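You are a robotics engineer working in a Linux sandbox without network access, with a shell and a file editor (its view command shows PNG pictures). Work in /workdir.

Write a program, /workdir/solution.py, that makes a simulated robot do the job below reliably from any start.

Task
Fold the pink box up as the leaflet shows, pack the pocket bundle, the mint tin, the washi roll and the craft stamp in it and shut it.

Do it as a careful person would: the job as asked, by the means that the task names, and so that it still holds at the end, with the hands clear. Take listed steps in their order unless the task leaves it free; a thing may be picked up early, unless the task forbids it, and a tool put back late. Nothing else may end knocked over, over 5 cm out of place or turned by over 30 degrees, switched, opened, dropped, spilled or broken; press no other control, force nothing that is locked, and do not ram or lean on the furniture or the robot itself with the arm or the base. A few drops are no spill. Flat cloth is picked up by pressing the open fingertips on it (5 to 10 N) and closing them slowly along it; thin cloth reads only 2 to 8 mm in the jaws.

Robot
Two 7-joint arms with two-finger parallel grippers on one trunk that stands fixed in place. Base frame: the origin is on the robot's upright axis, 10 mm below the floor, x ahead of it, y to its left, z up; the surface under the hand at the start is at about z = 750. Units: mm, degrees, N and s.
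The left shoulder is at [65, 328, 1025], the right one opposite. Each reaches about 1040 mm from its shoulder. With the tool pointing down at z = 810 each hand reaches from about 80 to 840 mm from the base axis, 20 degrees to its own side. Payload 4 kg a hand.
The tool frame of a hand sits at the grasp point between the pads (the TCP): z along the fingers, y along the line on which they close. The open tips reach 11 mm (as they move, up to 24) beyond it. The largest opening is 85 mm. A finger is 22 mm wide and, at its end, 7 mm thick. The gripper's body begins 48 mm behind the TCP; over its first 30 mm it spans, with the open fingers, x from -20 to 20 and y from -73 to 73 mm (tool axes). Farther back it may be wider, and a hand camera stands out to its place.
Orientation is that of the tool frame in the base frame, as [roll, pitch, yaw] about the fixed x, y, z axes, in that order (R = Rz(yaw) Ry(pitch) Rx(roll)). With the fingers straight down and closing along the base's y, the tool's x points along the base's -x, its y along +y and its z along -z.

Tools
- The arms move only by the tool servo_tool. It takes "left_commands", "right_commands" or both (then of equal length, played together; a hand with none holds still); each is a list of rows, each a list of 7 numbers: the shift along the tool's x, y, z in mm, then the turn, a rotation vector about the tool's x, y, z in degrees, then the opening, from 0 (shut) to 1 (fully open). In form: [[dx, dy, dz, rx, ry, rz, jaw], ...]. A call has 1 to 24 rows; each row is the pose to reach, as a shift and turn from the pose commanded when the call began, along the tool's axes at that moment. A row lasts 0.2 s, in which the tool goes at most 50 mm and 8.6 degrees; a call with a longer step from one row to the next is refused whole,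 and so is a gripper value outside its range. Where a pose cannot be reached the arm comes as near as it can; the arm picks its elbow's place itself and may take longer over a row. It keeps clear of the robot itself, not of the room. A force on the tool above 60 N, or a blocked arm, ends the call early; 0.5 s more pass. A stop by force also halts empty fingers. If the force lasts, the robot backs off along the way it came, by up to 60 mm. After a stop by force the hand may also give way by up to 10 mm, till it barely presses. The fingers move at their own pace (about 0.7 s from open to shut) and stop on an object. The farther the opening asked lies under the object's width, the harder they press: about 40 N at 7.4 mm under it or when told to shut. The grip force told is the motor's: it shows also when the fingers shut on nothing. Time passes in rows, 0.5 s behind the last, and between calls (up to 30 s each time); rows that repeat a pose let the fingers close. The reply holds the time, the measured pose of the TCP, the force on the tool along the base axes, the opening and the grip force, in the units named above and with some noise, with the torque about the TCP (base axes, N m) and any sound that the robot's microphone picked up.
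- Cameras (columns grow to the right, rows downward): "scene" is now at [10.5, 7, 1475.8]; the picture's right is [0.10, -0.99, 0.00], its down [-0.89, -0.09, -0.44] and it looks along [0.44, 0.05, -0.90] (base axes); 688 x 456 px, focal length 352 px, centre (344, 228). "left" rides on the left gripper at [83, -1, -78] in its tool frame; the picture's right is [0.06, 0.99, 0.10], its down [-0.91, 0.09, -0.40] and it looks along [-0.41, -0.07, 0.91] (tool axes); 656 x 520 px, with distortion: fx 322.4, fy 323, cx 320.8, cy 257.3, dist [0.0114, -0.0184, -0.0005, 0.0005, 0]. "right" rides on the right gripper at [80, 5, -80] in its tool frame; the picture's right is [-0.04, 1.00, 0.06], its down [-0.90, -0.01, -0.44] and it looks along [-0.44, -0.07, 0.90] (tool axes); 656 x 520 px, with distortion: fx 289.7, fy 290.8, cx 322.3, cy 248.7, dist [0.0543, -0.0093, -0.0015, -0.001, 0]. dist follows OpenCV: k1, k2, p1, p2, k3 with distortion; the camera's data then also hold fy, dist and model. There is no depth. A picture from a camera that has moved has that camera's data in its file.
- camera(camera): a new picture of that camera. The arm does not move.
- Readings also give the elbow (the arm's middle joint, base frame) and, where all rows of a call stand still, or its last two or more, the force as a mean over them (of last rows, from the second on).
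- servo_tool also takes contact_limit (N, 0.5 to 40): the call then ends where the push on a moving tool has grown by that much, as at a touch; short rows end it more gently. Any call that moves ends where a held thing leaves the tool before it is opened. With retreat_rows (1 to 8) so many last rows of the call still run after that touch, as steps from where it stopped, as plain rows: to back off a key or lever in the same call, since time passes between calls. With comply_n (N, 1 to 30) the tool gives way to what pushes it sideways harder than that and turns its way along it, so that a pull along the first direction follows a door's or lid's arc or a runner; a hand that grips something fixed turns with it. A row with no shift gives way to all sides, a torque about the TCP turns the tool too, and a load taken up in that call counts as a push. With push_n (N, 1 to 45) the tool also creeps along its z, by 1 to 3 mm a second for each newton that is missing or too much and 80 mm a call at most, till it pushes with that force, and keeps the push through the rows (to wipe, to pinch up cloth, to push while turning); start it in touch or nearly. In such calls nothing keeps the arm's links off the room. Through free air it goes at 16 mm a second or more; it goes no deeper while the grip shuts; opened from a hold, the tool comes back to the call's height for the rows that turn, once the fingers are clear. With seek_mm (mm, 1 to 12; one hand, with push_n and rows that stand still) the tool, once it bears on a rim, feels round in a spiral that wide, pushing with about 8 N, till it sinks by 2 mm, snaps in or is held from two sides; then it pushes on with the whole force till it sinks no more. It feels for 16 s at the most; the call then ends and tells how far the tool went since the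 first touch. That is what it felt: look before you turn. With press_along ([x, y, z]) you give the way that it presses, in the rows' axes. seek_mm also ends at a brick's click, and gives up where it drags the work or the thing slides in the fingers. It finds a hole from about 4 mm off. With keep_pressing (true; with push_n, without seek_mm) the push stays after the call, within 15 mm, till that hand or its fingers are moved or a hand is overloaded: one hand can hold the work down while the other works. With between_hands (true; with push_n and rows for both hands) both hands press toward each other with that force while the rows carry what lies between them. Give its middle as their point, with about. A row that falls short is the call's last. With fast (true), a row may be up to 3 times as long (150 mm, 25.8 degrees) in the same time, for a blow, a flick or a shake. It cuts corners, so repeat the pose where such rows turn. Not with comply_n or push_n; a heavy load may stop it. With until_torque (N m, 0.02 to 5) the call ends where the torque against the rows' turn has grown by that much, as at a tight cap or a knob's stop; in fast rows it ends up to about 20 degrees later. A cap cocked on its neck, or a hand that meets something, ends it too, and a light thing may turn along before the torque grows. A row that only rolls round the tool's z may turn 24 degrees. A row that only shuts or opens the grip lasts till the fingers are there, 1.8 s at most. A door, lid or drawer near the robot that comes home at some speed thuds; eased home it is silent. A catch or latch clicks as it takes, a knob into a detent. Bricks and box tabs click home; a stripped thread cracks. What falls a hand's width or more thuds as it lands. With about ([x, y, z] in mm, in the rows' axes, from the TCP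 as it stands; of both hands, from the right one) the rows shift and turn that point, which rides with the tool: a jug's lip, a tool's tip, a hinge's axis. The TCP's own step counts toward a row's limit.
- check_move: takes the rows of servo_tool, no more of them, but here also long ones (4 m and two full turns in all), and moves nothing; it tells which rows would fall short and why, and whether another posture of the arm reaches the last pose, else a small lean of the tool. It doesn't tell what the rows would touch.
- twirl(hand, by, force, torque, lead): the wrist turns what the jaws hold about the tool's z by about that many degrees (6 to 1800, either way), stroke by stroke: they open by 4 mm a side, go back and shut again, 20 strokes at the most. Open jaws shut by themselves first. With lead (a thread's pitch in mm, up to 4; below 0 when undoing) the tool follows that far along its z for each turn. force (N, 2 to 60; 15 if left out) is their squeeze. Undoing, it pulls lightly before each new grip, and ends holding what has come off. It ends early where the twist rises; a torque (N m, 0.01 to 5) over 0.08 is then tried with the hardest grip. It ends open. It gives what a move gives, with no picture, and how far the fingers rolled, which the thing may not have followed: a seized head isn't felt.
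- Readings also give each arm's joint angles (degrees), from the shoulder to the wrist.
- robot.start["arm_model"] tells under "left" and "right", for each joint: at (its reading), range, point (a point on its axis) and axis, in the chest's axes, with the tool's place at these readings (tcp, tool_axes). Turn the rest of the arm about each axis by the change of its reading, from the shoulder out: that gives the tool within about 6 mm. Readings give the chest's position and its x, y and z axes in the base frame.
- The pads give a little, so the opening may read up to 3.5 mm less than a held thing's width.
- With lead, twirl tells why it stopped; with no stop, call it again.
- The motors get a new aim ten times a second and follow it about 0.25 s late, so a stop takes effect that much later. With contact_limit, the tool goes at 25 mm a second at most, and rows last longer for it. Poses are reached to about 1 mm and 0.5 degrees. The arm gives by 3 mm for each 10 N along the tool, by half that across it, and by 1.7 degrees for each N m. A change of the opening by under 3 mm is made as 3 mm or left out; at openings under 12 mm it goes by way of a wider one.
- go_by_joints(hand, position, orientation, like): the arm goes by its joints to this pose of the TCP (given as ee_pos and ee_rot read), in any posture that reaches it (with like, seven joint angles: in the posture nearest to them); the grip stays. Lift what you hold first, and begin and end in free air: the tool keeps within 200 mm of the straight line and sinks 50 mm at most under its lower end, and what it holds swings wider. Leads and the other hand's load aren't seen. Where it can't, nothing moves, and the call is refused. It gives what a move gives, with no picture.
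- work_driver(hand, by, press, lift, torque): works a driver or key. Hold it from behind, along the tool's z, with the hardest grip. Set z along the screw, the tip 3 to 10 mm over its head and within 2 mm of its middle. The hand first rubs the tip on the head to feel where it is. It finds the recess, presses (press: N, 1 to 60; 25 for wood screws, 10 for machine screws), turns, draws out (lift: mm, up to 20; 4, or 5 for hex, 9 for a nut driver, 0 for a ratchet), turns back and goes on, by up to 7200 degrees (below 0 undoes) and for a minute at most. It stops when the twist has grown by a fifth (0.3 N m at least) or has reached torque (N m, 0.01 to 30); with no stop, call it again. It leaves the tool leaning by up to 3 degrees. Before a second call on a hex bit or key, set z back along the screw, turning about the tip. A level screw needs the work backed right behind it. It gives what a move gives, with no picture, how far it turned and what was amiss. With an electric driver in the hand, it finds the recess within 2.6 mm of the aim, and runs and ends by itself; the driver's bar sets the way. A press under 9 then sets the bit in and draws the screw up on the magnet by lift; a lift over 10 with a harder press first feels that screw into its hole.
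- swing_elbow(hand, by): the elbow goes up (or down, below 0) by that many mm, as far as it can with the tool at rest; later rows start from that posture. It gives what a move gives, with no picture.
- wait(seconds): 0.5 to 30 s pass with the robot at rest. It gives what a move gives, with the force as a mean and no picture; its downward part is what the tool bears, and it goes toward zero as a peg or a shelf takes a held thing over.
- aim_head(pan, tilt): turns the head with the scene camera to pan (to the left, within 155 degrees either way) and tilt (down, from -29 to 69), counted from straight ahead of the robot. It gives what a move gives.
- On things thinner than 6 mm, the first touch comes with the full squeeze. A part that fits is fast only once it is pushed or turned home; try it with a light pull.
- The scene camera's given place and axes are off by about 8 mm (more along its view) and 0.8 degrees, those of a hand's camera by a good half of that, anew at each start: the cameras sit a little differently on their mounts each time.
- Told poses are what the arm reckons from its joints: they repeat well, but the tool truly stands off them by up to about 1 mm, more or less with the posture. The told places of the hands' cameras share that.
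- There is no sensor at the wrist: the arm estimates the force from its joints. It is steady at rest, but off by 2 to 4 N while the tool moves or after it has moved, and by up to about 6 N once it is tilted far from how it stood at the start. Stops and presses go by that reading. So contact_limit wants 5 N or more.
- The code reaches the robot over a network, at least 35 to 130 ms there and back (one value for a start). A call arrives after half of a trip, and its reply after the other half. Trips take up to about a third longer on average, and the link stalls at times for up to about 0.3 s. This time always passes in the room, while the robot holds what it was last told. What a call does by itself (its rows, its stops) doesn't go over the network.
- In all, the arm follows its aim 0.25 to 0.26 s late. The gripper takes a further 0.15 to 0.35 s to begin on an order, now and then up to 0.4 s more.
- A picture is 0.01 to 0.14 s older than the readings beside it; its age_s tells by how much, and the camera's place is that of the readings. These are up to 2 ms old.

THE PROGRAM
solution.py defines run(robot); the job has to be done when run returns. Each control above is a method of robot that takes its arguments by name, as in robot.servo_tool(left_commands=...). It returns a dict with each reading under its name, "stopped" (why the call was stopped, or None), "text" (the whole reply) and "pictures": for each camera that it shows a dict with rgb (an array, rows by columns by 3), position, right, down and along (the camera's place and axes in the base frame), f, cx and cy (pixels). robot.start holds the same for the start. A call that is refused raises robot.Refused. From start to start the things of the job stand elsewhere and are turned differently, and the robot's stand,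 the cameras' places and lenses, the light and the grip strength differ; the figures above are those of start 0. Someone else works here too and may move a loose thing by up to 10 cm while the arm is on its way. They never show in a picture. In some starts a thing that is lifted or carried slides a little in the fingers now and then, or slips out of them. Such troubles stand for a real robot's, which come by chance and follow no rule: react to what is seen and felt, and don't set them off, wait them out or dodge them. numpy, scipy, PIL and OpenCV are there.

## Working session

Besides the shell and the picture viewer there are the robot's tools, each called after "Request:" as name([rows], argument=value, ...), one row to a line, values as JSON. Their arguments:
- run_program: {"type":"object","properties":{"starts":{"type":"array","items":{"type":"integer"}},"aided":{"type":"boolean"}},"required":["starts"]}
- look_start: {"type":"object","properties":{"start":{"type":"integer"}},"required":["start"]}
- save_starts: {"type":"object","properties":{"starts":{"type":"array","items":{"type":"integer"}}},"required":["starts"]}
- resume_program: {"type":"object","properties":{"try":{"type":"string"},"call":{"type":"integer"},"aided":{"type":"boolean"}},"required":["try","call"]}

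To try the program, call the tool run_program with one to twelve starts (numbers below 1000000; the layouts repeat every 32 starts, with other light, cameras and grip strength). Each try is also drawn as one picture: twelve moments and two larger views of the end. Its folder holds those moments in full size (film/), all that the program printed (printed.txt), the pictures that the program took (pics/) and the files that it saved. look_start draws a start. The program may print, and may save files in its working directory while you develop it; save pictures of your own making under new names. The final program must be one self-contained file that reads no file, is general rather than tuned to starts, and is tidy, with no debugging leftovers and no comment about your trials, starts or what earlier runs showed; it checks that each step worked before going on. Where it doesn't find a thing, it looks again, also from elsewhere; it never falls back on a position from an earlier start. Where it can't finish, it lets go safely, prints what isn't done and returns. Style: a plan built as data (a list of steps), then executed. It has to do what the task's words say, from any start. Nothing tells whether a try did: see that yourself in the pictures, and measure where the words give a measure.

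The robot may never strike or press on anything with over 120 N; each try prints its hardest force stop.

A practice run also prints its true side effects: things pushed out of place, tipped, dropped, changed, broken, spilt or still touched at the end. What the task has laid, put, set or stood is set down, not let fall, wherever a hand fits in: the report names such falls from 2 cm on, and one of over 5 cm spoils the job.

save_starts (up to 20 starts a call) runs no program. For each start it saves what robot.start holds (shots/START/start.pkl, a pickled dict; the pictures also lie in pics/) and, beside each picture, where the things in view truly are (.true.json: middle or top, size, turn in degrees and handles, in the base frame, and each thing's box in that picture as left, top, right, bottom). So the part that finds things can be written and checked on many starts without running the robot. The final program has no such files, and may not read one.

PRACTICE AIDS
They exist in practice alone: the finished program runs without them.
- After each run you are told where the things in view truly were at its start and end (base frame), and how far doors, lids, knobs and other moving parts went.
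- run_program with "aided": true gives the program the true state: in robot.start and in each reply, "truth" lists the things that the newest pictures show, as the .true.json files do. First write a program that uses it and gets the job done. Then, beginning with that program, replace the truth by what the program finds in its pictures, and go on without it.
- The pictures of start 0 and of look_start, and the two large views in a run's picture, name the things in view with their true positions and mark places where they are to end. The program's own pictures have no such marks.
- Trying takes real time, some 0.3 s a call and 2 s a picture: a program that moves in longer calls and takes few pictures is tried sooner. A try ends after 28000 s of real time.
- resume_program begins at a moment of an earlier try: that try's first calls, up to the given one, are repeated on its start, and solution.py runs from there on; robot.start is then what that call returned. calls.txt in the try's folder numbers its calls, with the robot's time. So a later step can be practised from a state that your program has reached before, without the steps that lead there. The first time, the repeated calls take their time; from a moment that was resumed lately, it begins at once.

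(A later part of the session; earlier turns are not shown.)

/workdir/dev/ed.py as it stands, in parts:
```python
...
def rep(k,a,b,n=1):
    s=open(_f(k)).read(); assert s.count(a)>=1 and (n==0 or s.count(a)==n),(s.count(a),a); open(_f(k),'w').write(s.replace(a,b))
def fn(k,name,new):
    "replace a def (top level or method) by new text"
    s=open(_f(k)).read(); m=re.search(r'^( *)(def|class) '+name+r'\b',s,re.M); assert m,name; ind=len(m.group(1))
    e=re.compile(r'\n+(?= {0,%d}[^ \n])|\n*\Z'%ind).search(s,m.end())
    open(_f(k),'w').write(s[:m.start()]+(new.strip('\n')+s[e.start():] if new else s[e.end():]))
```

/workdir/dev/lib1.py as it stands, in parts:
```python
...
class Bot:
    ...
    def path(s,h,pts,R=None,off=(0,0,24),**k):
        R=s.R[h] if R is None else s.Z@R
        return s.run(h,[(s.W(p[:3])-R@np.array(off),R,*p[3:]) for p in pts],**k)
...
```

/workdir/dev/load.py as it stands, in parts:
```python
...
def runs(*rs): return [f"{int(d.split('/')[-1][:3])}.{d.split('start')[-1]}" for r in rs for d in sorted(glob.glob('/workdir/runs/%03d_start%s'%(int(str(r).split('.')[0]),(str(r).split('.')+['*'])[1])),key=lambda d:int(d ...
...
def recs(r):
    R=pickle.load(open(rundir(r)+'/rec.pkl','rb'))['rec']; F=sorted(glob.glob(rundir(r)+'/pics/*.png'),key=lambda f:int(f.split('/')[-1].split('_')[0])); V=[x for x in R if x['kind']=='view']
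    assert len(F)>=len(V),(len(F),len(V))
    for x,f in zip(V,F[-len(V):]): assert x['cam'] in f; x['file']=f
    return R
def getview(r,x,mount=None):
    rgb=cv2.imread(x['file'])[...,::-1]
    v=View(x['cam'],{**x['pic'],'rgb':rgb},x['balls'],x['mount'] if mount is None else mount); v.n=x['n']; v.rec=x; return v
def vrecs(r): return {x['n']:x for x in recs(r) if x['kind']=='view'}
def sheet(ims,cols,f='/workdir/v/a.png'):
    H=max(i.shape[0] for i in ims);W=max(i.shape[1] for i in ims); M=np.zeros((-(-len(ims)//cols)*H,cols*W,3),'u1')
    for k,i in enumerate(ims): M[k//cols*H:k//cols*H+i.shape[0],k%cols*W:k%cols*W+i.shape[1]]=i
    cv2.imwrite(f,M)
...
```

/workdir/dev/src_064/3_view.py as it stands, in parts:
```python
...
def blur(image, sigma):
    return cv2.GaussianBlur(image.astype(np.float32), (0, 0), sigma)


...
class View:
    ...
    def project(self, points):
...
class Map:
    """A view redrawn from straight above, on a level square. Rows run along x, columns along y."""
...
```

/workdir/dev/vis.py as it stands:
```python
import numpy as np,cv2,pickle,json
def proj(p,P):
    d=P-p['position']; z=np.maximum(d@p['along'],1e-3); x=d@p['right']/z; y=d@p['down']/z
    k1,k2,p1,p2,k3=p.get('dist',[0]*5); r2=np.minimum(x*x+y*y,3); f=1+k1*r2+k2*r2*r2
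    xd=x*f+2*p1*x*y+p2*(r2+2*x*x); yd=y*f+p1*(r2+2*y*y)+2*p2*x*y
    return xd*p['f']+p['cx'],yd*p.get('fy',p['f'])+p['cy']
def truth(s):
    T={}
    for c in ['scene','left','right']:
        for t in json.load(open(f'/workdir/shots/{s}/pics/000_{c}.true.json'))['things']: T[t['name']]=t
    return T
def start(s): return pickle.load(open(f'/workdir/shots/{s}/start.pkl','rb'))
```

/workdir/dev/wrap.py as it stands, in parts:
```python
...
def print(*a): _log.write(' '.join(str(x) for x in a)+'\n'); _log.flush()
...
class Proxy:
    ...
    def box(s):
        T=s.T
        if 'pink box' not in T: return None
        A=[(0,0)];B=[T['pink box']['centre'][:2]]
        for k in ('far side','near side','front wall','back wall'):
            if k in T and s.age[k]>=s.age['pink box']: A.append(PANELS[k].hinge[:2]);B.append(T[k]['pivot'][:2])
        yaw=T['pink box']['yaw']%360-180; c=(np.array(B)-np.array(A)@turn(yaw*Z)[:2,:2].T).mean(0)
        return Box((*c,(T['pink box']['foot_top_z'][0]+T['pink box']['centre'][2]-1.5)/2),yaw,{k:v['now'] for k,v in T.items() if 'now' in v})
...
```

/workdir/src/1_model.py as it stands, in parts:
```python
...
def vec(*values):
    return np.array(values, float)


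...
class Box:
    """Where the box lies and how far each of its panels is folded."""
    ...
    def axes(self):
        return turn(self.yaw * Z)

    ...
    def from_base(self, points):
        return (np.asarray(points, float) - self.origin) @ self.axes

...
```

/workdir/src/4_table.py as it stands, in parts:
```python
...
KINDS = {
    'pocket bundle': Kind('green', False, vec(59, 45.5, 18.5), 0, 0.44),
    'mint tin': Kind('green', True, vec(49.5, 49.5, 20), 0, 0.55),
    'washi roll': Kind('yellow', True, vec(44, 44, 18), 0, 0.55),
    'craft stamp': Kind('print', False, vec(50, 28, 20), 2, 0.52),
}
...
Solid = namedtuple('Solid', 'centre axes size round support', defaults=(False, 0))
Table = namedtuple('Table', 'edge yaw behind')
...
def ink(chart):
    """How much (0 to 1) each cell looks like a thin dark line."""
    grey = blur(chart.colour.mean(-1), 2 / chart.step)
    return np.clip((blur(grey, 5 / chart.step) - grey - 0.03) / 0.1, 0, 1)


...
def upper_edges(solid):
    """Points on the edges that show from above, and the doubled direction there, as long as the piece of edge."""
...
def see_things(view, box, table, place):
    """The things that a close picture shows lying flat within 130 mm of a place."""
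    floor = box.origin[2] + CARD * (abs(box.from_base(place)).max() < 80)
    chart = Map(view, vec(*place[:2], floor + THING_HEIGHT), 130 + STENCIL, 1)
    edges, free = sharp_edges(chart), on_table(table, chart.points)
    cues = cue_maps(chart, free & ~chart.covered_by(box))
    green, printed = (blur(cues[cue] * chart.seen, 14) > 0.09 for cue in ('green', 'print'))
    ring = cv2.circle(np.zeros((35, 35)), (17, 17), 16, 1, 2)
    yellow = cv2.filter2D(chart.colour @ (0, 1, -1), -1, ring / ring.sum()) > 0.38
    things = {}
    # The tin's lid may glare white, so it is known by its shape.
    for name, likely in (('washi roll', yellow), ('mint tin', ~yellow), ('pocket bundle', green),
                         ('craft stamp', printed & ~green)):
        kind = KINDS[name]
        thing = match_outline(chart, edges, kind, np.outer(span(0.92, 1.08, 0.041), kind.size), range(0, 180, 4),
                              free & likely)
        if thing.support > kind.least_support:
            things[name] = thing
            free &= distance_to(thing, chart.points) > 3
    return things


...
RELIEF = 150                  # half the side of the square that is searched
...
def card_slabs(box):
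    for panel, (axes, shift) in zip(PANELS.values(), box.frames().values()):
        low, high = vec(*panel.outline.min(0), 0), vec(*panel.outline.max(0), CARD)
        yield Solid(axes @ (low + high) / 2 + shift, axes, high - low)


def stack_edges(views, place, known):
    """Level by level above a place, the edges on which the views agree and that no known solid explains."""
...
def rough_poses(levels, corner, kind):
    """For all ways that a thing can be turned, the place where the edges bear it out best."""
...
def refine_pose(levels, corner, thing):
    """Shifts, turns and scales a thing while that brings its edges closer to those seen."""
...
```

```bash
cd /workdir && cat dev/wrap.py; cat dev/load.py; cat dev/ed.py; cat dev/L; ls runs | tail -25; cat dev/flat.py dev/flatsum.py
```

```text
# ======== dev wrapper
import pickle,base64,traceback,time
_log=open('log.txt','w')
def print(*a): _log.write(' '.join(str(x) for x in a)+'\n'); _log.flush()
TN=lambda n:n.replace('pink box ','').replace('left','far').replace('right','near').replace('lid ','')
def fmt(v,d=0): return '['+','.join(f'{x:.{d}f}' for x in v)+']'
class Proxy:
    def __init__(s,r):
        s.r=r; s.n=0; s.Refused=r.Refused; s.start=r.start; s.T={}; s.age={}; s.clock=0; s.job=None; s.old={}; s.note(r.start)
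    def note(s,x):
        t=x.get('truth') or []; t=t['things'] if isinstance(t,dict) else t
        for k in t: s.T[TN(k['name'])]=k; s.age[TN(k['name'])]=s.n
        s.clock=x.get('clock',s.clock)
    def box(s):
        T=s.T
        if 'pink box' not in T: return None
        A=[(0,0)];B=[T['pink box']['centre'][:2]]
        for k in ('far side','near side','front wall','back wall'):
            if k in T and s.age[k]>=s.age['pink box']: A.append(PANELS[k].hinge[:2]);B.append(T[k]['pivot'][:2])
        yaw=T['pink box']['yaw']%360-180; c=(np.array(B)-np.array(A)@turn(yaw*Z)[:2,:2].T).mean(0)
        return Box((*c,(T['pink box']['foot_top_z'][0]+T['pink box']['centre'][2]-1.5)/2),yaw,{k:v['now'] for k,v in T.items() if 'now' in v})
    def __getattr__(s,k):
        f=getattr(s.r,k)
        def g(**a):
            s.n+=1; x=f(**a); s.note(x)
            ex=' | '.join(l for l in x['text'].split('\n') if l and not l.startswith(('clock','stops so far','left_','right_','chest','head pan','left joints allow','right joints allow','hardest press')))
            if k!='camera' and ex and 'as much as was asked' not in ex: print(f'  #{s.n} NOTE',ex.replace('the commanded pose is now the measured one','')[:170])
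            if k in('servo_tool','wait') and s.job:
                A=s.job.arms; old=A.reading; A.reading=x
                an={''.join(w[0] for w in k.split()):v['now'] for k,v in s.T.items() if 'now' in v and k!='far wing'}
                if 'far wing' in s.T: an['Fw']=s.T['far wing']['now']
                ch={k:v for k,v in an.items() if abs(v-s.old.get(k,0))>1.9}; s.old.update(ch)
                t=s.box(); bx=''
                if t is not None:
                    d=vec(*s.job.box.from_base(t.origin)[:2],t.yaw-s.job.box.yaw); q=vec(*t.origin[:2],t.yaw)
                    if norm(q-s.old.get('box',0))>1.4: s.old['box']=q; bx='box'+fmt(d,1)
                for k2 in KINDS:
                    if k2 in s.T:
                        q=vec(*s.T[k2]['centre'])
                        if norm(q-s.old.get(k2,q))>1.9 or k2 not in s.old: s.old[k2]=q; bx+=f" {k2.split()[1]}{fmt(s.job.box.from_base(q))}{s.T[k2]['yaw']-s.job.box.yaw:.0f}"+(f"/tilt{s.T[k2]['tilt']:.0f}" if s.T[k2].get('tilt') else '')
                print(f'    .{s.n}',*[f"{h[0]}{fmt(A.tip(h),1)} F{fmt(A.force(h))}"+(f" g{A.gap(h):.1f}/{x[h+'_finger_force']:.0f}" if A.gap(h)>1 else '') for h in HANDS if h+'_commands' in a],*[f'{k}={v:.0f}' for k,v in ch.items()],bx); A.reading=old
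            return x
        return g
REC=[]
_view=Job.view
def view(s,c):
    v=_view(s,c); v.n=s.robot.n
    REC.append(dict(kind='view',n=v.n,cam=c,pic={k:x for k,x in v.picture.items() if k!='rgb'},balls=v.balls,mount=s.mounts[c].copy(),T=dict(s.robot.T),box=vars(s.box.folded({})),table=s.table and tuple(s.table),unpacked=list(s.unpacked))); return v
Job.view=view
def cmp(s,panels=()):
    t=s.robot.box(); b=s.box; o=f"#{s.robot.n} t={s.robot.clock:.0f} {fmt(b.origin)}{b.yaw:.1f}"
    if s.views: a=agreement(s.views,b); o+=f" s{a.sum()/(len(a)+1e-9):.2f}"
    if t is None: return o+' '+' '.join(f"{k}={b.angles[k]:.0f}" for k in panels)
    return o+f" e{fmt([*(b.origin-t.origin),b.yaw-t.yaw],1)} "+' '.join(f"{k}={b.angles[k]:.0f}/{t.angles[k]:.0f}" for k in PANELS if k in panels or (abs(b.angles[k]-t.angles[k])>7 and s.robot.age.get(k,0)>s.robot.n-3))
_look=Job.look
def look(s,*p,**k):
    r=dict(kind='look',panels=p,before=vars(s.box.folded({})),loose=list(s.loose),mounts={c:m.copy() for c,m in s.mounts.items()}); REC.append(r)
    try: x=_look(s,*p,**k)
    finally:
        t=s.robot.box(); r.update(views=[v.n for v in s.views],true=t and vars(t),after=vars(s.box.folded({})),fresh=[k for k,n in s.robot.age.items() if n>s.robot.n-len(s.views)]); print('  look',cmp(s,p))
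    if t and CHEAT:
        if norm((t.origin-s.box.origin)[:2])>(4 if s.mounts['left'].any() else 35): s.box.origin[:2]=t.origin[:2]; s.box.yaw=t.yaw; print('  CHEAT pose')
        for n in p:
            if abs(t.angles[n]-s.box.angles[n])>6 and n in r['fresh']: s.box.angles[n]=t.angles[n]; print('  CHEAT',n)
        x=[s.box.angles[n] for n in p]
    return x
Job.look=look
_see=see_things
def see_things(view,box,table,place):
    f=_see(view,box,table,place); REC[-1]['place']=place; T=REC[-1]['T']
    print(f'  thing #{view.n} at',fmt(box.from_base(place)[:2]),*[f"{n.split()[1]} {t.support:.2f}"+(fmt((t.centre-T[n]['centre'])[:2]) if n in T else '@'+fmt(box.from_base(t.centre)[:2])) for n,t in f.items()]); return f
_still=still_there
def still_there(view,kind,thing):
    x=_still(view,kind,thing); REC[-1]['still2']=tuple(thing)
    if not x: print('not there:',view.n)
    return x
_tum=see_tumbled
def see_tumbled(views,box,kind,place,others):
    t0=time.time(); t=_tum(views,box,kind,place,others); n=[k for k in KINDS if KINDS[k] is kind][0]; T=REC[-1]['T'].get(n)
    REC.append(dict(kind='tumbled',views=[v.n for v in views],name=n,place=place,others=[tuple(o) for o in others],box=vars(box.folded({})),T=REC[-1]['T']))
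    print(f'3D #{views[-1].n} {n.split()[1]} s{t.support:.0f}',fmt(box.from_base(t.centre)),f'tilt{np.degrees(np.arccos(abs(t.axes[2,2]))):.0f}'+(f"/{T.get('tilt')} e{fmt(t.centre-T['centre'])}" if T else ''),f'{time.time()-t0:.0f}s'); return t
_cg=choose_grip
def choose_grip(job,name,thing):
    g=_cg(job,name,thing); print(f'  grip cost {g.cost:.0f} w{g.width:.0f} gap{g.way.gap:.0f} pitch{g.pitch} fits{int(g.fits)}',fmt(g.way.tip),'y',fmt(g.way.axes[:,1],2)); return g
_mt=cv2.matchTemplate
def _mt2(a,b,m):
    x=_mt(a,b,m)
    if m==cv2.TM_CCOEFF_NORMED: print('  lid print',round(float(x[10:15,10:15].max()),2),round(float(x.max()),2),cv2.minMaxLoc(x)[3])
    return x
cv2.matchTemplate=_mt2
def run(robot):
    P=Proxy(robot); first=0
    if STATE:
        st=pickle.loads(base64.b64decode(STATE)); first=st['step']; P.n=st['n']; P.start={**st['reading'],'arm_model':st['model']}
    job=P.job=Job(P)
    if STATE:
        job.believe(Box(**st['box'])); job.arms.aim=st['aim']; vars(job).update(st['job']); job.table=st['table'] and Table(*st['table'])
        job.views=[job.view('scene')]; job.things={k:Solid(*v) for k,v in st.get('things',{}).items()}
    ST={}
    def wrap(i,f):
        def g(job,*a):
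            ST.setdefault(i,pickle.dumps(dict(step=i,things={k:tuple(v) for k,v in job.things.items()},n=P.n,reading={k:v for k,v in job.arms.reading.items() if k not in('pictures','truth')},model=job.arms.model,box=vars(job.box),aim=job.arms.aim,table=job.table and (*job.table[:2],job.table[2][::5].astype('f4')),job={k:v for k,v in vars(job).items() if k not in('robot','box','arms','views','table','things')})))
            print(f'== {i} {f.__name__}',*a,cmp(job)); f(job,*a)
        return g
    try: carry_out(job,[(t,wrap(i,f),*a) for i,(t,f,*a) in enumerate(PLAN)][first:LAST])
    except Exception: print('CRASH',traceback.format_exc())
    print('== end',cmp(job,PANELS))
    pickle.dump(dict(rec=REC,states=ST),open('rec.pkl','wb'))
import glob,sys,time,pickle,json,os
for f in sorted(glob.glob('/workdir/src/[0-9]*.py')): exec(compile(open(f).read(),f,'exec'))
sys.path.insert(0,'/workdir/dev')
from vis import truth,start
np.set_printoptions(precision=1,suppress=True,linewidth=170)
_S=start(3)
class Stub: pass
def arms_of(reading,box=None,model=None):
    r=Stub(); r.start={'arm_model':model or _S['arm_model'],**reading}; return Arms(r,box or Box())
def draw(view,box,scale=2,reach=2):
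    im=cv2.resize(view.picture['rgb'][...,::-1].copy(),None,fx=scale,fy=scale,interpolation=cv2.INTER_CUBIC)
    m=match_rims(view,box,reach)
    if m is None: return im
    A,T=stacked_frames(box); px=view.project(np.einsum('nij,nj->ni',A[m.panel],m.point)+T[m.panel])
    for p,s in zip(px,m.strength): cv2.circle(im,tuple(int(round(x)) for x in (p+.5)*scale-.5),1,(0,255,0) if s>.6 else (255,0,0),-1)
    return im
def runs(*rs): return [f"{int(d.split('/')[-1][:3])}.{d.split('start')[-1]}" for r in rs for d in sorted(glob.glob('/workdir/runs/%03d_start%s'%(int(str(r).split('.')[0]),(str(r).split('.')+['*'])[1])),key=lambda d:int(d.split('start')[-1]))]
def rundir(r): r=runs(r)[0].split('.'); return f'/workdir/runs/{int(r[0]):03d}_start{r[1]}'
def recs(r):
    R=pickle.load(open(rundir(r)+'/rec.pkl','rb'))['rec']; F=sorted(glob.glob(rundir(r)+'/pics/*.png'),key=lambda f:int(f.split('/')[-1].split('_')[0])); V=[x for x in R if x['kind']=='view']
    assert len(F)>=len(V),(len(F),len(V))
    for x,f in zip(V,F[-len(V):]): assert x['cam'] in f; x['file']=f
    return R
def getview(r,x,mount=None):
    rgb=cv2.imread(x['file'])[...,::-1]
    v=View(x['cam'],{**x['pic'],'rgb':rgb},x['balls'],x['mount'] if mount is None else mount); v.n=x['n']; v.rec=x; return v
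def vrecs(r): return {x['n']:x for x in recs(r) if x['kind']=='view'}
def sheet(ims,cols,f='/workdir/v/a.png'):
    H=max(i.shape[0] for i in ims);W=max(i.shape[1] for i in ims); M=np.zeros((-(-len(ims)//cols)*H,cols*W,3),'u1')
    for k,i in enumerate(ims): M[k//cols*H:k//cols*H+i.shape[0],k%cols*W:k%cols*W+i.shape[1]]=i
    cv2.imwrite(f,M)
def edge_res(V,box,D):
    A,T=stacked_frames(box)
    for m in match_all(V,box,3):
        px=m.view.project(np.einsum('nij,nj->ni',A[m.panel],m.point)+T[m.panel]); r=((m.pixel-px)*m.across).sum(1)/((m.slack-.5)/.6)
        for k,p,x,s in zip(m.panel,m.point,r,m.strength):
            i=np.argmin(norm((RIM_POINT-p)[:,:2])+99*(RIM_PANEL!=k)); o=RIM_OUT[i]
            if s>.6: D.setdefault((list(PANELS)[k].replace('near ','').replace('far ',''),round(float(o[0]*np.sign(p[0])),2)+0,round(float(o[1]),2)+0),[]).append(x)
    return D
import re,glob
def _f(k): return glob.glob(f'/workdir/src/{k}_*.py')[0] if isinstance(k,int) else '/workdir/'+k
def rep(k,a,b,n=1):
    s=open(_f(k)).read(); assert s.count(a)>=1 and (n==0 or s.count(a)==n),(s.count(a),a); open(_f(k),'w').write(s.replace(a,b))
def fn(k,name,new):
    "replace a def (top level or method) by new text"
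    s=open(_f(k)).read(); m=re.search(r'^( *)(def|class) '+name+r'\b',s,re.M); assert m,name; ind=len(m.group(1))
    e=re.compile(r'\n+(?= {0,%d}[^ \n])|\n*\Z'%ind).search(s,m.end())
    open(_f(k),'w').write(s[:m.start()]+(new.strip('\n')+s[e.start():] if new else s[e.end():]))
#!/bin/bash
# L run[.start] [from-step [to-step]] : detail ; L -s run[.start]... : summary ; L -f run : failures and notes only
dirs(){ r=${1%%.*}; s='*'; [[ $1 == *.* ]] && s=${1##*.}; ls -dv /workdir/runs/$(printf %03d $r)_start$s; }
if [ "$1" = -s ]; then shift; for r in "$@"; do for d in $(dirs $r); do echo "--- ${d##*/}"; grep -v '^    \.\|^done' $d/log.txt | sed 's/^\(== [0-9][^#]*\)#.*/\1/' | cut -c1-170; done; done
elif [ "$1" = -f ]; then shift; for r in "$@"; do for d in $(dirs $r); do echo "--- ${d##*/}"; awk '/^== [0-9]/{k=$2;next} /^    \.|^done|^  look|^== end|^  thing|heard: click/{next} {print k": "$0}' $d/log.txt | cut -c1-150; done; done
else d=$(dirs $1); awk -v a=${2:-0} -v b=${3:-${2:-99}} '/^== [0-9]/{k=$2} k>=a&&k<=b' $d/log.txt | cut -c1-170; fi
062_start18
062_start23
062_start27
062_start5
062_start6
062_start8
063_start224
063_start225
063_start227
063_start233
063_start235
063_start236
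063_start237
063_start238
064_start15
064_start20
064_start21
064_start22
064_start225
064_start24
064_start25
064_start26
064_start28
064_start29
065_start15
exec(open('/workdir/dev/load.py').read())
# flat.py RUN... : see_things on all recorded close views -> /tmp/flat.pkl
out=[]
for r in runs(*sys.argv[2:]):
    last=None
    for n,x in vrecs(r).items():
        if 'place' not in x or (last is not None and norm(x['place']-last)<3): continue
        last=x['place']; v=getview(r,x); b=Box(**x['box']); f=see_things(v,b,Table(*x['table']),x['place']); T=x['T']
        for k in KINDS:
            t=f.get(k); tr=T.get(k); d=norm((x['place']-tr['centre'])[:2]) if tr else 999
            if t:
                c=Map(v,t.centre+9.5*Z,45,1); dd=distance_to(t._replace(size=t.size*(1,1,9)),c.points); m=dd<-5; g=c.colour.mean(-1)
                ring=(dd<-3)&(dd>-8)
                out.append(dict(r=r,n=n,k=k,s=t.support,d=d,e=norm((t.centre-tr['centre'])[:2]) if tr else 999,tilt=tr and tr['tilt'],ink=ink(c)[m].mean(),sd=(g-blur(g,3))[m].std(),gb=np.median((c.colour@(0,1,-1))[ring]),gr=np.median((c.colour@(-1,1,0))[m])))
            elif d<45: out.append(dict(r=r,n=n,k=k,s=0,d=d,e=-1,tilt=tr['tilt']))
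pickle.dump(out,open(sys.argv[1],'wb'))
import pickle,sys,numpy as np
O=sum((pickle.load(open(f,'rb')) for f in sys.argv[1:]),[])
for k in ('pocket bundle','mint tin','washi roll','craft stamp'):
    G=[o for o in O if o['k']==k and 0<=o['e']<6 and not o['tilt']]
    print(k,len(G),*[f"{q} {np.percentile([o[q] for o in G],[0,2,50,100]).round(2).tolist()}" for q in('s','ink','sd','gb','gr')])
    for o in O:
        if o['k']==k and (o['e']>=6 or (o['e']<0 and not o['tilt']) or (o['e']>=0 and k=='craft stamp' and o['tilt'])): print('   ',o['r'],o['n'],*[f'{q}={o[q]:.2f}' if abs(o[q])<2 else f'{q}={o[q]:.0f}' for q in ('s','d','e','tilt','ink','sd','gb','gr') if o.get(q) is not None])
```

```bash
cd /workdir && cat src/6_fold.py
```

```text
# ---------------------------------------------------------------- folding

def lift_edge(job, hand, hinge, out, length, axes, force, lift, top):
    """Starts a flat panel: a fingertip pushes on its cut toward the hinge and rubs it upward."""
    arms = job.arms

    def at(reach, height=0.0):
        return hinge + out * (reach + FINGER) + height * Z

    arms.hop(hand, at(length + 6, 4), axes, 70)
    arms.go(hand, at(length + 5, -0.5), Way(at(length), force=-2 * Z), stride=4)
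    felt = length
    for _ in range(4):
        arms.go(hand, Way(at(felt), force=-force * out - 2 * Z), stride=4)
        guess, felt = felt, (arms.tip(hand) - hinge) @ out - FINGER
        if guess - felt < 1.2:
            break
    if abs(felt - length) > 7:
        raise Failed("the card's edge isn't felt")
    ways = []
    for angle in span(0, top, 150 / length):
        along, normal = out * cos(angle) + Z * sin(angle), Z * cos(angle) - out * sin(angle)
        ways.append(Way(at(felt - length) + length * along, force=lift * min(1, angle / 14) * normal - force * along))
    arms.go(hand, *ways)
    arms.go(hand, at(length * cos(top) + 3, length * sin(top) + 5), at(length + 6, length * sin(top)), stride=12)


def fold_over(job, hand, hinge, out, length, axes, now, top, hold):
    """Pushes a started panel from outside over to the top angle, and lets it spring back."""
    arms = job.arms

    def at(angle):
        if angle <= 90:
            reach, height = length * cos(angle), max(1.5, length * sin(angle) - 13)
        else:
            reach, height = (length - 13) * cos(angle), 1.5 + (length - 13) * sin(angle) - 1.5 * cos(angle)
        return hinge + out * (reach + 1.5 * sin(angle) + FINGER) + height * Z

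    first = np.clip(now - 25, 15, 60)
    arms.hop(hand, at(first) + 7 * out + 0.5 * Z, axes, 70)
    arms.go(hand, *[Way(at(angle), force=-4 * out) for angle in span(first, 90, 7.5)],
            *[Way(at(angle), force=5.6 * (Z * cos(angle) - out * sin(angle))) for angle in span(90, top, 10)[1:]])
    arms.wait(hold)
    arms.go(hand, *[at(angle) for angle in span(top, 55, 20)])


Crease = namedtuple('Crease', 'least first hold force lift')
CREASES = {
    'side': Crease(84, 148, 10, 19, 4.5),
    'wing': Crease(91, 162, 4, 18, 4.7),
    'flap': Crease(64, 124, 2, 17, 5.3),      # stays springy: its rub keeps the lid shut
}


def crease(job, name, hand, y=0, lean=0):
    """Folds a side, a wing or the flap till it rests at its angle."""
    panel, want = PANELS[name], CREASES[name.split()[-1]]
    hinge, out = panel.hinge * (1, 1, 0) + y * Y, panel.out
    axes = down(90 * out[1], 0, lean)
    top = None
    for attempt in range(7):
        job.arms.hop(hand, hinge + 25 * out + 90 * Z, axes)
        angle, = job.look(name)
        job.check_pin()
        if angle >= want.least:
            return
        if angle < 16:
            lift_edge(job, hand, hinge, out, panel.length, axes, want.force + min(attempt, 2) * 2, want.lift, 48)
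            job.expect({name: 25})
        else:
            top = want.first if top is None else min(176, top + min(15, (want.least + 4 - angle) / 0.65))
            fold_over(job, hand, hinge, out, panel.length, axes, angle, top, want.hold)
            job.expect({name: 0.58 * top, **{ear: -15 for ear, p in PANELS.items() if p.parent == name}})
    raise Failed(f"the {name} doesn't stay up")


def fold_side(job, side):
    sign = SIDES[side]
    holder = 'left' if side == 'far' else 'right'
    job.pin(holder, -25 * sign, 35 * sign, down(0, -5 * sign, 20 * sign), 34, (8 * sign, 0))
    crease(job, side + ' side', OTHER[holder], -5 * sign)


def fold_ear(job, side, end):
    """Swings an ear in round its upright hinge, far enough to rest square.

    The hand leans away from the hinge, so that it pushes low on the ear and leaves the side standing.
    """
    arms, name = job.arms, f'{side} {end} ear'
    sx, sy = SIDES[side], 1 if end == 'front' else -1
    hand = 'left' if end == 'front' else 'right'
    job.pin(OTHER[hand], 0, -40 * sy, down(0, 0, -20 * sy), 32)

    def along(angle):
        return vec(-sx * sin(angle), sy * cos(angle), 0)

    def at(angle, force=3.0):
        radius = np.interp(angle, (-45, -15, 0, 45, 90, 125, 146), (66, 52, 48, 41, 37, 42, 50))
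        outside = along(angle - 90)
        nose = vec(81.5 * sx, 73.5 * sy, 8) + radius * along(angle) + (1.5 + FINGER * abs(cos(angle - 35))) * outside
        return Way(nose + 8 * along(35), force=-force * outside)

    axes = down(35 * sx * sy, *(31 * along(35) + 4 * along(-55))[:2])
    for top in (162, 169, 175, None):
        arms.hop(hand, (40 * sx - 20, 120 * sy, 90))
        angle, = job.look(name)
        job.check_pin()
        if angle > 85:
            return
        if top:
            first = np.clip(angle - 33, -50, 35)
            arms.hop(hand, at(first).tip, axes, 75)
            arms.go(hand, *map(at, span(first, top, 10)))
            arms.wait(3)
            arms.go(hand, *[at(angle, 0) for angle in span(top, 65, 20)])
            job.expect({name: 90})
    raise Failed(f"the {name} doesn't stay in")


def raise_front_wall(job):
    """Starts the inner wall, stands the front wall up by pushing on it, and creases the wall's top."""
    arms, axes = job.arms, down(-90)
    job.pin('right', 0, -45, down(0, 0, -22), 36, (0, 5))
    for attempt in range(4):
        arms.hop('left', (12, 190, 110), axes)
        started, = job.look('inner wall')
        job.check_pin()
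        if started > 11:
            break
        lift_edge(job, 'left', vec(12, 128.6, 0), Y, 50.8, axes, 17 + attempt * 2, 4.5, 54)
    else:
        raise Failed("the inner wall doesn't come off the table")

    def at(angle):
        radius = np.interp(angle, (0, 10, 30, 60), (101, 97, 87, 84))
        leaning = down(-90, 0, np.interp(angle, (0, 20, 50, 90), (0, 20, 20, 0)))
        corner = vec(12, 76.5 + radius * cos(angle) + 1.5 * sin(angle), 1 + radius * sin(angle))
        return Way(corner - FINGER * leaning[:, 0], leaning, force=-np.interp(angle, (0, 40), (4, 2)) * Y)

    arms.hop('left', (12, 196, 2), axes)
    arms.go('left', at(0)._replace(stride=4), *map(at, [*range(3, 20, 3), 22, 26, *range(30, 91, 5)]))
    arms.go('left', *[Way((0, y + FINGER, z), force=(0, -inward, -downward), rows=4) for y, z, inward, downward in (
        (70, 72, 5, 2), (65, 63, 7, 6), (62, 57, 5, 14), (61, 52, 4, 25))], stride=3)
    arms.press('left', (0, -5, -36), 5)
    arms.go('left', (0, 73, 57), (0, 77, 70), (0, 86, 90), stride=6)
    arms.hop('left', (0, 170, 120), axes)
    job.expect({'front wall': 54, 'wall top': 45, 'inner wall': 27})
    if job.look('front wall', 'wall top')[0] < 35:
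        raise Failed("the front wall doesn't stay up")


def roll_wall_over(job):
    """The left jaws roll the inner wall down over the ears and hold it, and the right hand presses its tabs home."""
    arms = job.arms
    job.pin('right', 0, -45, down(0, 0, -22), 36)

    def inner_finger_at(y, z, gap, lean, rows=4):
        axes = down(0, 0, lean)
        return Way(vec(42, y, z) - axes[:, 1] * gap / 2, axes, gap, rows=rows)

    def outer_finger_at(y, z, gap, lean):
        return inner_finger_at(y - gap * cos(lean), z + gap * sin(lean), gap, lean, 2)

    first = outer_finger_at(124, 30, 80, 50)
    arms.hop('left', first.tip, first.axes, 125, first.gap)
    arms.go('left', *[outer_finger_at(*pose) for pose in (
        (100, 36, 80, 50), (80, 43, 80, 50), (80, 43, 70, 50), (80, 43, 60, 50), (80, 43, 50, 50),
        (81, 43, 50, 35), (82, 43, 50, 18), (83, 42, 50, 0))], stride=6)
    for pose in ((33, 31, 47, 0), (38, 22, 42, -4), (45, 16, 37, -8), (53, 13, 30, -8), (59, 13, 24, -8),
                 (64, 13, 19.5, -8), (68.3, 13, 15.5, -8), (70, 13, 9, -2.5)):
        arms.go('left', inner_finger_at(*pose))
        if arms.force('left')[2] > 25:
            raise Failed('the inner wall jams')
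    job.pinned = None
    arms.hop('right', (-52, 73, 64), down(-90, -15, -8))
    arms.go('right', Way((-52, 73, 54), force=-20 * Z), stride=3)
    arms.press('right', -36 * Z, 3)
    arms.wait(8)
    arms.go('left', inner_finger_at(60, 15, 28, 0))
    job.stand_by('right', -130)
    arms.go('left', inner_finger_at(44, 18, 60, 0))
    arms.hop('left', (0, 140, 110), down(-90))
    job.expect({'front wall': 90, 'wall top': 85, 'inner wall': 95, 'near front ear': 90, 'far front ear': 90})
    if job.look('front wall')[0] < 82:
        raise Failed("the tabs haven't caught")
    job.fix('front wall', 'wall top', 'inner wall', 'near front ear', 'far front ear', 'near side', 'far side')


def slide_tray(job, side):
    """Takes the front wall between the left fingers and draws the lid into both hands' reach."""
    arms, box = job.arms, job.box
    for _ in range(5):
        job.survey()
        goal, good = work_place(job, side, -200, 120, 20, 138, 200)
        if good:
            return
        grip = vec(0, 73, 27)
        job.hover('left', grip + 70 * Z, down(), 30)
        arms.go('left', Way(grip, stride=25), Way(grip, gap=8.5, rows=6))
        arms.go('left', Way(box.from_base(goal.to_base(grip)), down(goal.yaw - box.yaw), rows=4), stride=10)
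        arms.go('left', Way(gap=30, rows=4))
        job.believe(Box(goal.origin, goal.yaw, box.angles))
    raise Failed("the box doesn't follow the fingers")


def fold_wing(job, side):
    sign = SIDES[side]
    holder = 'left' if side == 'far' else 'right'
    job.pin(holder, -27 * sign, -205 + 25 * sign, down(0, -4 - 4 * sign, 23 * sign), 26, (7 * sign, 0))
    crease(job, side + ' wing', OTHER[holder], -5, 10 if side == 'near' else 0)


def fold_flap(job):
    job.pin('left', 0, -175, down(0, 0, 25), 26, (0, -7))
    crease(job, 'flap', 'right')


LID_LOOKOUT = (-20, -300, 170)


def on_lid(x, along, inward, wall, lid):
    """The point so far along the lid and inside it, with the back wall and the lid folded by these angles."""
    slope = wall + lid
    return PANELS['back wall'].hinge + vec(x, -49.1 * cos(wall) - along * cos(slope) + inward * sin(slope),
                                           49.1 * sin(wall) + along * sin(slope) + inward * cos(slope))


def behind_lid(wall, lid, force=1.2, backing=1):
    """A right fingertip against the lid's outside. As the lid comes over, the other one stands behind the wall."""
    slope = wall + lid
    yaw, lean, gap, along = (np.interp(slope, (30, 70, 100, 125, 145, 180), values) for values in (
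        (-90, -90, 0, 0, 0, 0), (48, 43, 43, 43, 43, 8), (0, 0, 0, 76, 76, 76), (108, 108, 95, 72, 70.4, 77.4)))
    axes = down(yaw, 0, -lean)
    normal = vec(0, sin(slope), cos(slope))
    finger = on_lid(0, along, -1.5 - abs(normal @ axes) @ (FINGER, 3.5, 0), wall, lid)
    return Way(finger + axes[:, 1] * (gap / 2 + 3.5), axes, gap, force * normal + backing * min(1, lid / 40) * Y)


def raise_back_wall(job):
    """Lifts the lid by a wing, then pushes it from below till the back wall is creased."""
    arms = job.arms
    job.pin('left', 0, 15, down(90, 0, 18), 22)
    sign = -1 if job.box.origin[0] > 450 else 1

    def at_wing(wall, x=77, gap=0, rows=1):
        return Way(on_lid(sign * x, 58, 20, wall, 0), down(-90, 0, wall - 42), gap, rows=rows)

    for _ in range(5):
        arms.hop('right', LID_LOOKOUT)
        wall, = job.look('back wall')
        job.check_pin()
        if wall > 36:
            return
        if wall < 14:
            arms.go('right', Way(on_lid(sign * 85, 110, 70, wall, 0), down(-90, 0, wall - 42), 50),
                    at_wing(wall, 85, 50, 4), at_wing(wall, 81, 20, 3), at_wing(wall, rows=6))
            arms.go('right', *map(at_wing, span(wall, 52, 4)))
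            arms.wait(3)
            arms.go('right', *map(at_wing, span(52, 22, 7)), at_wing(22, 82, 50, 5),
                    Way(on_lid(sign * 82, 70, 70, 22, 0), stride=20))
            job.expect({'back wall': 21})
        else:
            arms.go('right', Way((0, -295, 50), down(-90, 0, -45)), behind_lid(14, 0, 0)._replace(stride=15))
            arms.go('right', *[behind_lid(angle, 0) for angle in span(14, 90, 5)],
                    *[behind_lid(90, angle) for angle in (5, 10, 15)])
            arms.wait(8)
            arms.go('right', *[behind_lid(angle, 0, 0) for angle in span(90, 30, 8)], (0, -290, 90))
            job.expect({'back wall': 43})
            job.box.angles['lid'] = 3
    raise Failed("the back wall doesn't stay up")


def swing_lid_in(job):
    """The right hand swings the lid over while the left stops the box and then guides the flap inside."""
    arms, axes = job.arms, down(90, 0, 17)
    corner = FINGER * axes[:, 0]

    def on_flap(lid, flap):
        return Way(on_lid(0, 144.8 + 19 * cos(flap), 19 * sin(flap), 90, lid) + corner, force=-4 * Y)

    job.pinned = None
    arms.hop('right', LID_LOOKOUT, height=210)
    arms.hop('left', vec(0, 90, 100) + corner, axes)
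    job.look('back wall', 'lid')
    arms.go('left', vec(0, 90, 100) + corner, vec(0, 90, 42) + corner, Way(vec(0, 78, 42) + corner, stride=5))
    arms.go('right', Way((0, -295, 60), down(-90, 0, -45)), behind_lid(22, 0, 0)._replace(stride=20))
    arms.go('right', *[behind_lid(angle, 0) for angle in span(22, 90, 5)],
            *[behind_lid(90, angle, 2) for angle in span(0, 58, 2.5)])
    job.expect({'back wall': 52, 'lid': 45})
    arms.go('left', (0, 102, 42), (0, 102, 110))
    for flap in (114, 120, 126):
        arms.go_both([on_flap(58, 58), on_flap(58, flap)._replace(stride=4)], [behind_lid(90, 58, 3, 2)])
        angles = span(58, 78, 2)
        arms.go_both([on_flap(angle, flap) for angle in angles], [behind_lid(90, angle, 3, 3) for angle in angles])
        if arms.force('right')[2] < 12:
            arms.go('left', (0, 105, 66), (0, 105, 85))
            arms.go('right', *[behind_lid(90, angle, 5) for angle in span(78, 88, 2)])
            return
        arms.go_both([on_flap(58, flap)._replace(rows=6)], [behind_lid(90, angle) for angle in span(78, 58, 4)])
    raise Failed("the flap doesn't go in")


def lid_print(job):
    return Map(job.view('right'), job.box.to_base((0, -5, RIM)), 52, 1).pink


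def shut_lid(job):
    """Holds the lid flush with the front wall till its creases have set, and sees that its print stays put."""
    arms, flush = job.arms, vec(0, 68, RIM)
    swing_lid_in(job)
    for attempt in range(3):
        arms.hop('left', flush + 16 * Z, down(90, 0, 4), 85)
        arms.go('left', Way(flush, force=-14 * Z), stride=3)
        if arms.tip('left')[2] > RIM + 4:
            raise Failed("the lid doesn't go down")
        if attempt == 0:
            arms.go('right', behind_lid(90, 78, 0, -8))
        arms.hop('right', (-50, -150, 115))
        arms.wait(30 if attempt else 15)
        held = lid_print(job)
        arms.go('left', Way(flush + 8 * Z, stride=2), (0, 150, 120))
        arms.wait(10)
        likeness = cv2.matchTemplate(lid_print(job), held[12:-12, 12:-12], cv2.TM_CCOEFF_NORMED)
        if likeness[10:15, 10:15].max() > likeness.max() - 0.05:
            views = [job.view(camera) for camera in MOUNT_SLACK]
            if support(views, fit_box(views, job.box.folded({'back wall': 88, 'lid': 92, 'flap': 88}))) > 0.85:
                return
            break
    raise Failed("the lid doesn't stay shut")
```

```bash
cd /workdir && ls /tmp/*.pkl; cat > /tmp/st.py <<'E'
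exec(open('/workdir/dev/load.py').read())
O=sum((pickle.load(open(f,'rb')) for f in sys.argv[1:]),[])
res=[]
cache={}
for o in O:
    if o['k']!='craft stamp': continue
    bad=o['e']>=6 or (o['tilt'] or 0)>0
    if not bad and o['e']>=0 and o['sd']>0.185: continue
    if o['r'] not in cache: cache={o['r']:vrecs(o['r'])}
    x=cache[o['r']][o['n']]; v=getview(o['r'],x); b=Box(**x['box'])
    if bad and o['e']>=0:
        t=see_things(v,b,Table(*x['table']),x['place']).get('craft stamp')
        if not t: continue
        c=t.centre
    else: c=vec(*x['T']['craft stamp']['centre'])
    ch=Map(v,c+9.5*Z,45,1); g=ch.colour.mean(-1); h=abs(g-blur(g,3))
    res.append((bad,o['r'],o['n'],round(o['s'],2),round(o['e']),o['tilt'],*[round(float(blur(h,s)[45,45]),3) for s in (5,7)],round(float(blur(ink(ch),6)[45,45]),3),round(float(blur(ink(ch),14)[45,45]),3)))
G=sorted([r for r in res if not r[0]],key=lambda r:r[6]); print(len(G))
for r in G[:10]: print(r)
print(np.array([r[6:] for r in G]).min(0).round(3).tolist())
for r in res:
    if r[0]: print(r)
E
ls -la /tmp/flat*.pkl
```

```text
/tmp/f1.pkl
/tmp/f2.pklls: cannot access '/tmp/flat*.pkl': No such file or directory
```

```bash
cd /workdir && time python3 /tmp/st.py /tmp/f1.pkl /tmp/f2.pkl
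```

```text
16
(False, '64.22', 353, 0.66, 2, 0, 0.14, 0.125, 0.446, 0.245)
(False, '64.22', 342, 0.66, 2, 0, 0.145, 0.131, 0.31, 0.216)
(False, '64.22', 384, 0.68, 2, 0, 0.145, 0.131, 0.295, 0.22)
(False, '64.22', 373, 0.68, 2, 0, 0.148, 0.134, 0.29, 0.22)
(False, '62.5', 388, 0.53, 3, 0, 0.163, 0.15, 0.362, 0.251)
(False, '61.5', 413, 0.67, 2, 0, 0.173, 0.157, 0.293, 0.221)
(False, '60.18', 454, 0.73, 1, 0, 0.179, 0.171, 0.159, 0.19)
(False, '62.18', 417, 0.73, 2, 0, 0.179, 0.17, 0.154, 0.188)
(False, '61.2', 405, 0.72, 1, 0, 0.18, 0.176, 0.097, 0.191)
(False, '60.10', 422, 0.71, 1, 0, 0.188, 0.179, 0.148, 0.202)
[0.14, 0.125, 0.097, 0.145]
(np.True_, '62.8', 358, 0.52, 153, 0, 0.015, 0.024, 0.077, 0.19)
(np.True_, '64.15', 379, 0.52, 121, 0, 0.023, 0.042, 0.301, 0.375)
(True, '64.26', 455, 0.57, 2, 90, 0.05, 0.07, 0.081, 0.125)
(True, '64.26', 459, 0.57, 2, 90, 0.049, 0.07, 0.08, 0.127)
(np.True_, '64.28', 363, 0.57, 270, 0, 0.052, 0.07, 0.444, 0.325)
(np.True_, '64.29', 416, 0.52, 279, 0, 0.022, 0.043, 0.025, 0.118)
(np.True_, '64.29', 444, 0.53, 107, 111, 0.018, 0.025, 0.022, 0.094)
(np.True_, '64.29', 446, 0.52, 107, 111, 0.029, 0.051, 0.028, 0.14)
(np.True_, '64.29', 450, 0.52, 107, 111, 0.019, 0.025, 0.023, 0.094)
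(np.True_, '64.29', 462, 0.54, 107, 111, 0.018, 0.026, 0.022, 0.095)
(np.True_, '65.15', 524, 0.54, 135, 0, 0.02, 0.031, 0.034, 0.092)
(np.True_, '65.15', 545, 0.54, 144, 0, 0.031, 0.054, 0.033, 0.144)
real	0m29.483s
user	0m29.419s
sys	0m0.184s
```

```bash
cd /workdir && cat > /tmp/e1.py <<'E'
import sys; sys.path.insert(0,'/workdir/dev')
from ed import *
rep(4,"""    green, printed = (blur(cues[cue] * chart.seen, 14) > 0.09 for cue in ('green', 'print'))
""","""    green, printed = (blur(cues[cue] * chart.seen, 14) > 0.09 for cue in ('green', 'print'))
    grey = chart.colour.mean(-1)
    printed &= blur(abs(grey - blur(grey, 3)), 5) > 0.085
""")
rep(4,"vec(50, 28, 20), 2, 0.52)","vec(50, 28, 20), 2, 0.47)")
E
grep -n "printed" src/4_table.py; python3 /tmp/e1.py; grep -n "printed" src/4_table.py; dev/L -f 65 | head -60
```

```text
3:# The inset is how far the clearest outline (the stamp's printed frame) lies inside the rim.
63:    """How strongly each cell looks like the middle of a green, a yellow or a printed thing."""
156:    green, printed = (blur(cues[cue] * chart.seen, 14) > 0.09 for cue in ('green', 'print'))
162:                         ('craft stamp', printed & ~green)):
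3:# The inset is how far the clearest outline (the stamp's printed frame) lies inside the rim.
63:    """How strongly each cell looks like the middle of a green, a yellow or a printed thing."""
156:    green, printed = (blur(cues[cue] * chart.seen, 14) > 0.09 for cue in ('green', 'print'))
158:    printed &= blur(abs(grey - blur(grey, 3)), 5) > 0.085
164:                         ('craft stamp', printed & ~green)):
--- 065_start15
23: 3D #479 roll s72 [-37,110,14] tilt0/37 e[-59,-16,-7] 7s
23:   grip cost 6 w48 gap58 pitch0 fits1 [-37,110,12] y [0.99,0.11,0.00]
23: 3D #500 roll s66 [29,-37,18] tilt0/90 e[14,-153,-4] 8s
23: 3D #510 bundle s45 [7,36,29] tilt80/90 e[1,6,3] 11s
23:   grip cost 34 w62 gap76 pitch0 fits0 [7,36,27] y [0.97,-0.22,-0.01]
23: 3D #532 bundle s50 [120,204,13] tilt7/180 e[-1,-0,4] 11s
23:   grip cost 0 w45 gap62 pitch0 fits1 [120,204,10] y [0.01,-1.00,0.01]
23: 3D #553 bundle s65 [31,21,16] tilt7/180 e[-0,1,4] 10s
```

```bash
cd /workdir && cat > /tmp/e2.py <<'E'
import sys; sys.path.insert(0,'/workdir/dev')
from ed import *
fn(4,'see_tumbled','''
def see_tumbled(views, box, kind, place, others):
    """The pose, whichever way up, in which a thing's edges agree best with pictures from several sides."""
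    place = vec(*place[:2], box.origin[2])
    known = [*card_slabs(box), *(other._replace(size=other.size + 20 * Z) for other in others)]
    levels, corner = stack_edges(views, place, known), place - (RELIEF, RELIEF, 0)
    rough = sorted(rough_poses(levels, corner, kind), key=lambda thing: -thing.support)
    return max((refine_pose(levels, corner, thing) for thing in rough[:60]), key=lambda thing: thing.support)
''')
E
python3 /tmp/e2.py
cat > dev/tum.py <<'E'
exec(open('/workdir/dev/load.py').read())
# tum.py RUN... : see_tumbled on all recorded orbits
def cases(*rs):
    for r in runs(*rs):
        R=recs(r); V={x['n']:x for x in R if x['kind']=='view'}
        for x in R:
            if x['kind']=='tumbled': yield r,x,[getview(r,V[n]) for n in x['views']]
def show(views,solids,c,scale=1.0,half=130):
    ims=[]
    for v in views:
        im=v.picture['rgb'][...,::-1].copy()
        for s,col in zip(solids,[(0,255,0)]+[(255,0,0)]*9):
            for p in v.project(upper_edges(s)[0])[::2]: cv2.circle(im,tuple(int(round(q)) for q in p),1,col,-1)
        u,w=np.clip(v.project(c),half,np.array(im.shape[1::-1])-half).astype(int)
        ims.append(cv2.resize(im[w-half:w+half,u-half:u+half],None,fx=scale,fy=scale))
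    return ims
if __name__=='__main__' and sys.argv[0].endswith('tum.py'):
    for r,x,views in cases(*sys.argv[1:]):
        b=Box(**x['box']); t0=time.time(); t=see_tumbled(views,b,KINDS[x['name']],x['place'],[Solid(*o) for o in x['others']]); T=x['T'].get(x['name'])
        print(r,x['views'][-1],x['name'].split()[1],f's{t.support:.0f}',b.from_base(t.centre).round(),f'tilt{np.degrees(np.arccos(abs(t.axes[2,2]))):.0f}/{T and T["tilt"]}',T and (t.centre-T['centre']).round(),'d',T and round(abs(x['place']-T['centre'])[:2].max()),f'{time.time()-t0:.0f}s',flush=True)
E
python3 dev/tum.py 65
```

```text
65.15 479 roll s54 [-32. 110.  24.] tilt0/37 [-54. -16.   3.] d 1 8s
65.15 500 roll s53 [ 32. -37.  28.] tilt1/90 [  18. -153.    5.] d 154 7s
65.15 510 bundle s45 [ 7. 36. 29.] tilt80/90 [1. 6. 3.] d 11 11s
65.15 532 bundle s24 [ 14. 170.  14.] tilt10/180 [-104.  -39.    6.] d 25 11s
65.15 553 bundle s47 [36. 22. 27.] tilt20/180 [ 5.  2. 16.] d 3 10s
```

```bash
cd /workdir && cat > /tmp/t.py <<'E'
exec(open('/workdir/dev/tum.py').read())
ims=[]
for r,x,views in list(cases(65))[:2]:
    b=Box(**x['box']); O=[Solid(*o) for o in x['others']]; t=see_tumbled(views,b,KINDS[x['name']],x['place'],O)
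    print([b.from_base(v.position).round() for v in views], [b.from_base(o.centre).round() for o in O], {k:b.from_base(x['T'][k]['centre']).round() for k in KINDS if k in x['T']})
    ims+=show(views,[t]+O,t.centre,1.2)
sheet(ims,4)
E
python3 /tmp/t.py
```

```text
[array([ -5.,  59., 203.]), array([ 71.,  72., 204.]), array([ 75., 172., 204.]), array([ -5., 191., 203.])] [array([-39., 110.,  10.]), array([  5., 155.,  10.])] {'pocket bundle': array([ 5., 30., 26.]), 'mint tin': array([-37., 110.,  10.]), 'washi roll': array([ 23., 124.,  21.]), 'craft stamp': array([  7., 155.,  10.])}
[array([   4., -104.,  205.]), array([ 80., -91., 205.]), array([ 84.,  10., 205.]), array([  4.,  28., 205.])] [array([ 30., -38.,  12.]), array([  7., 156.,  10.])] {'pocket bundle': array([ 6., 31., 26.]), 'mint tin': array([ 31., -38.,  13.]), 'washi roll': array([ 22., 117.,  22.]), 'craft stamp': array([ 11., 162.,  10.])}
```

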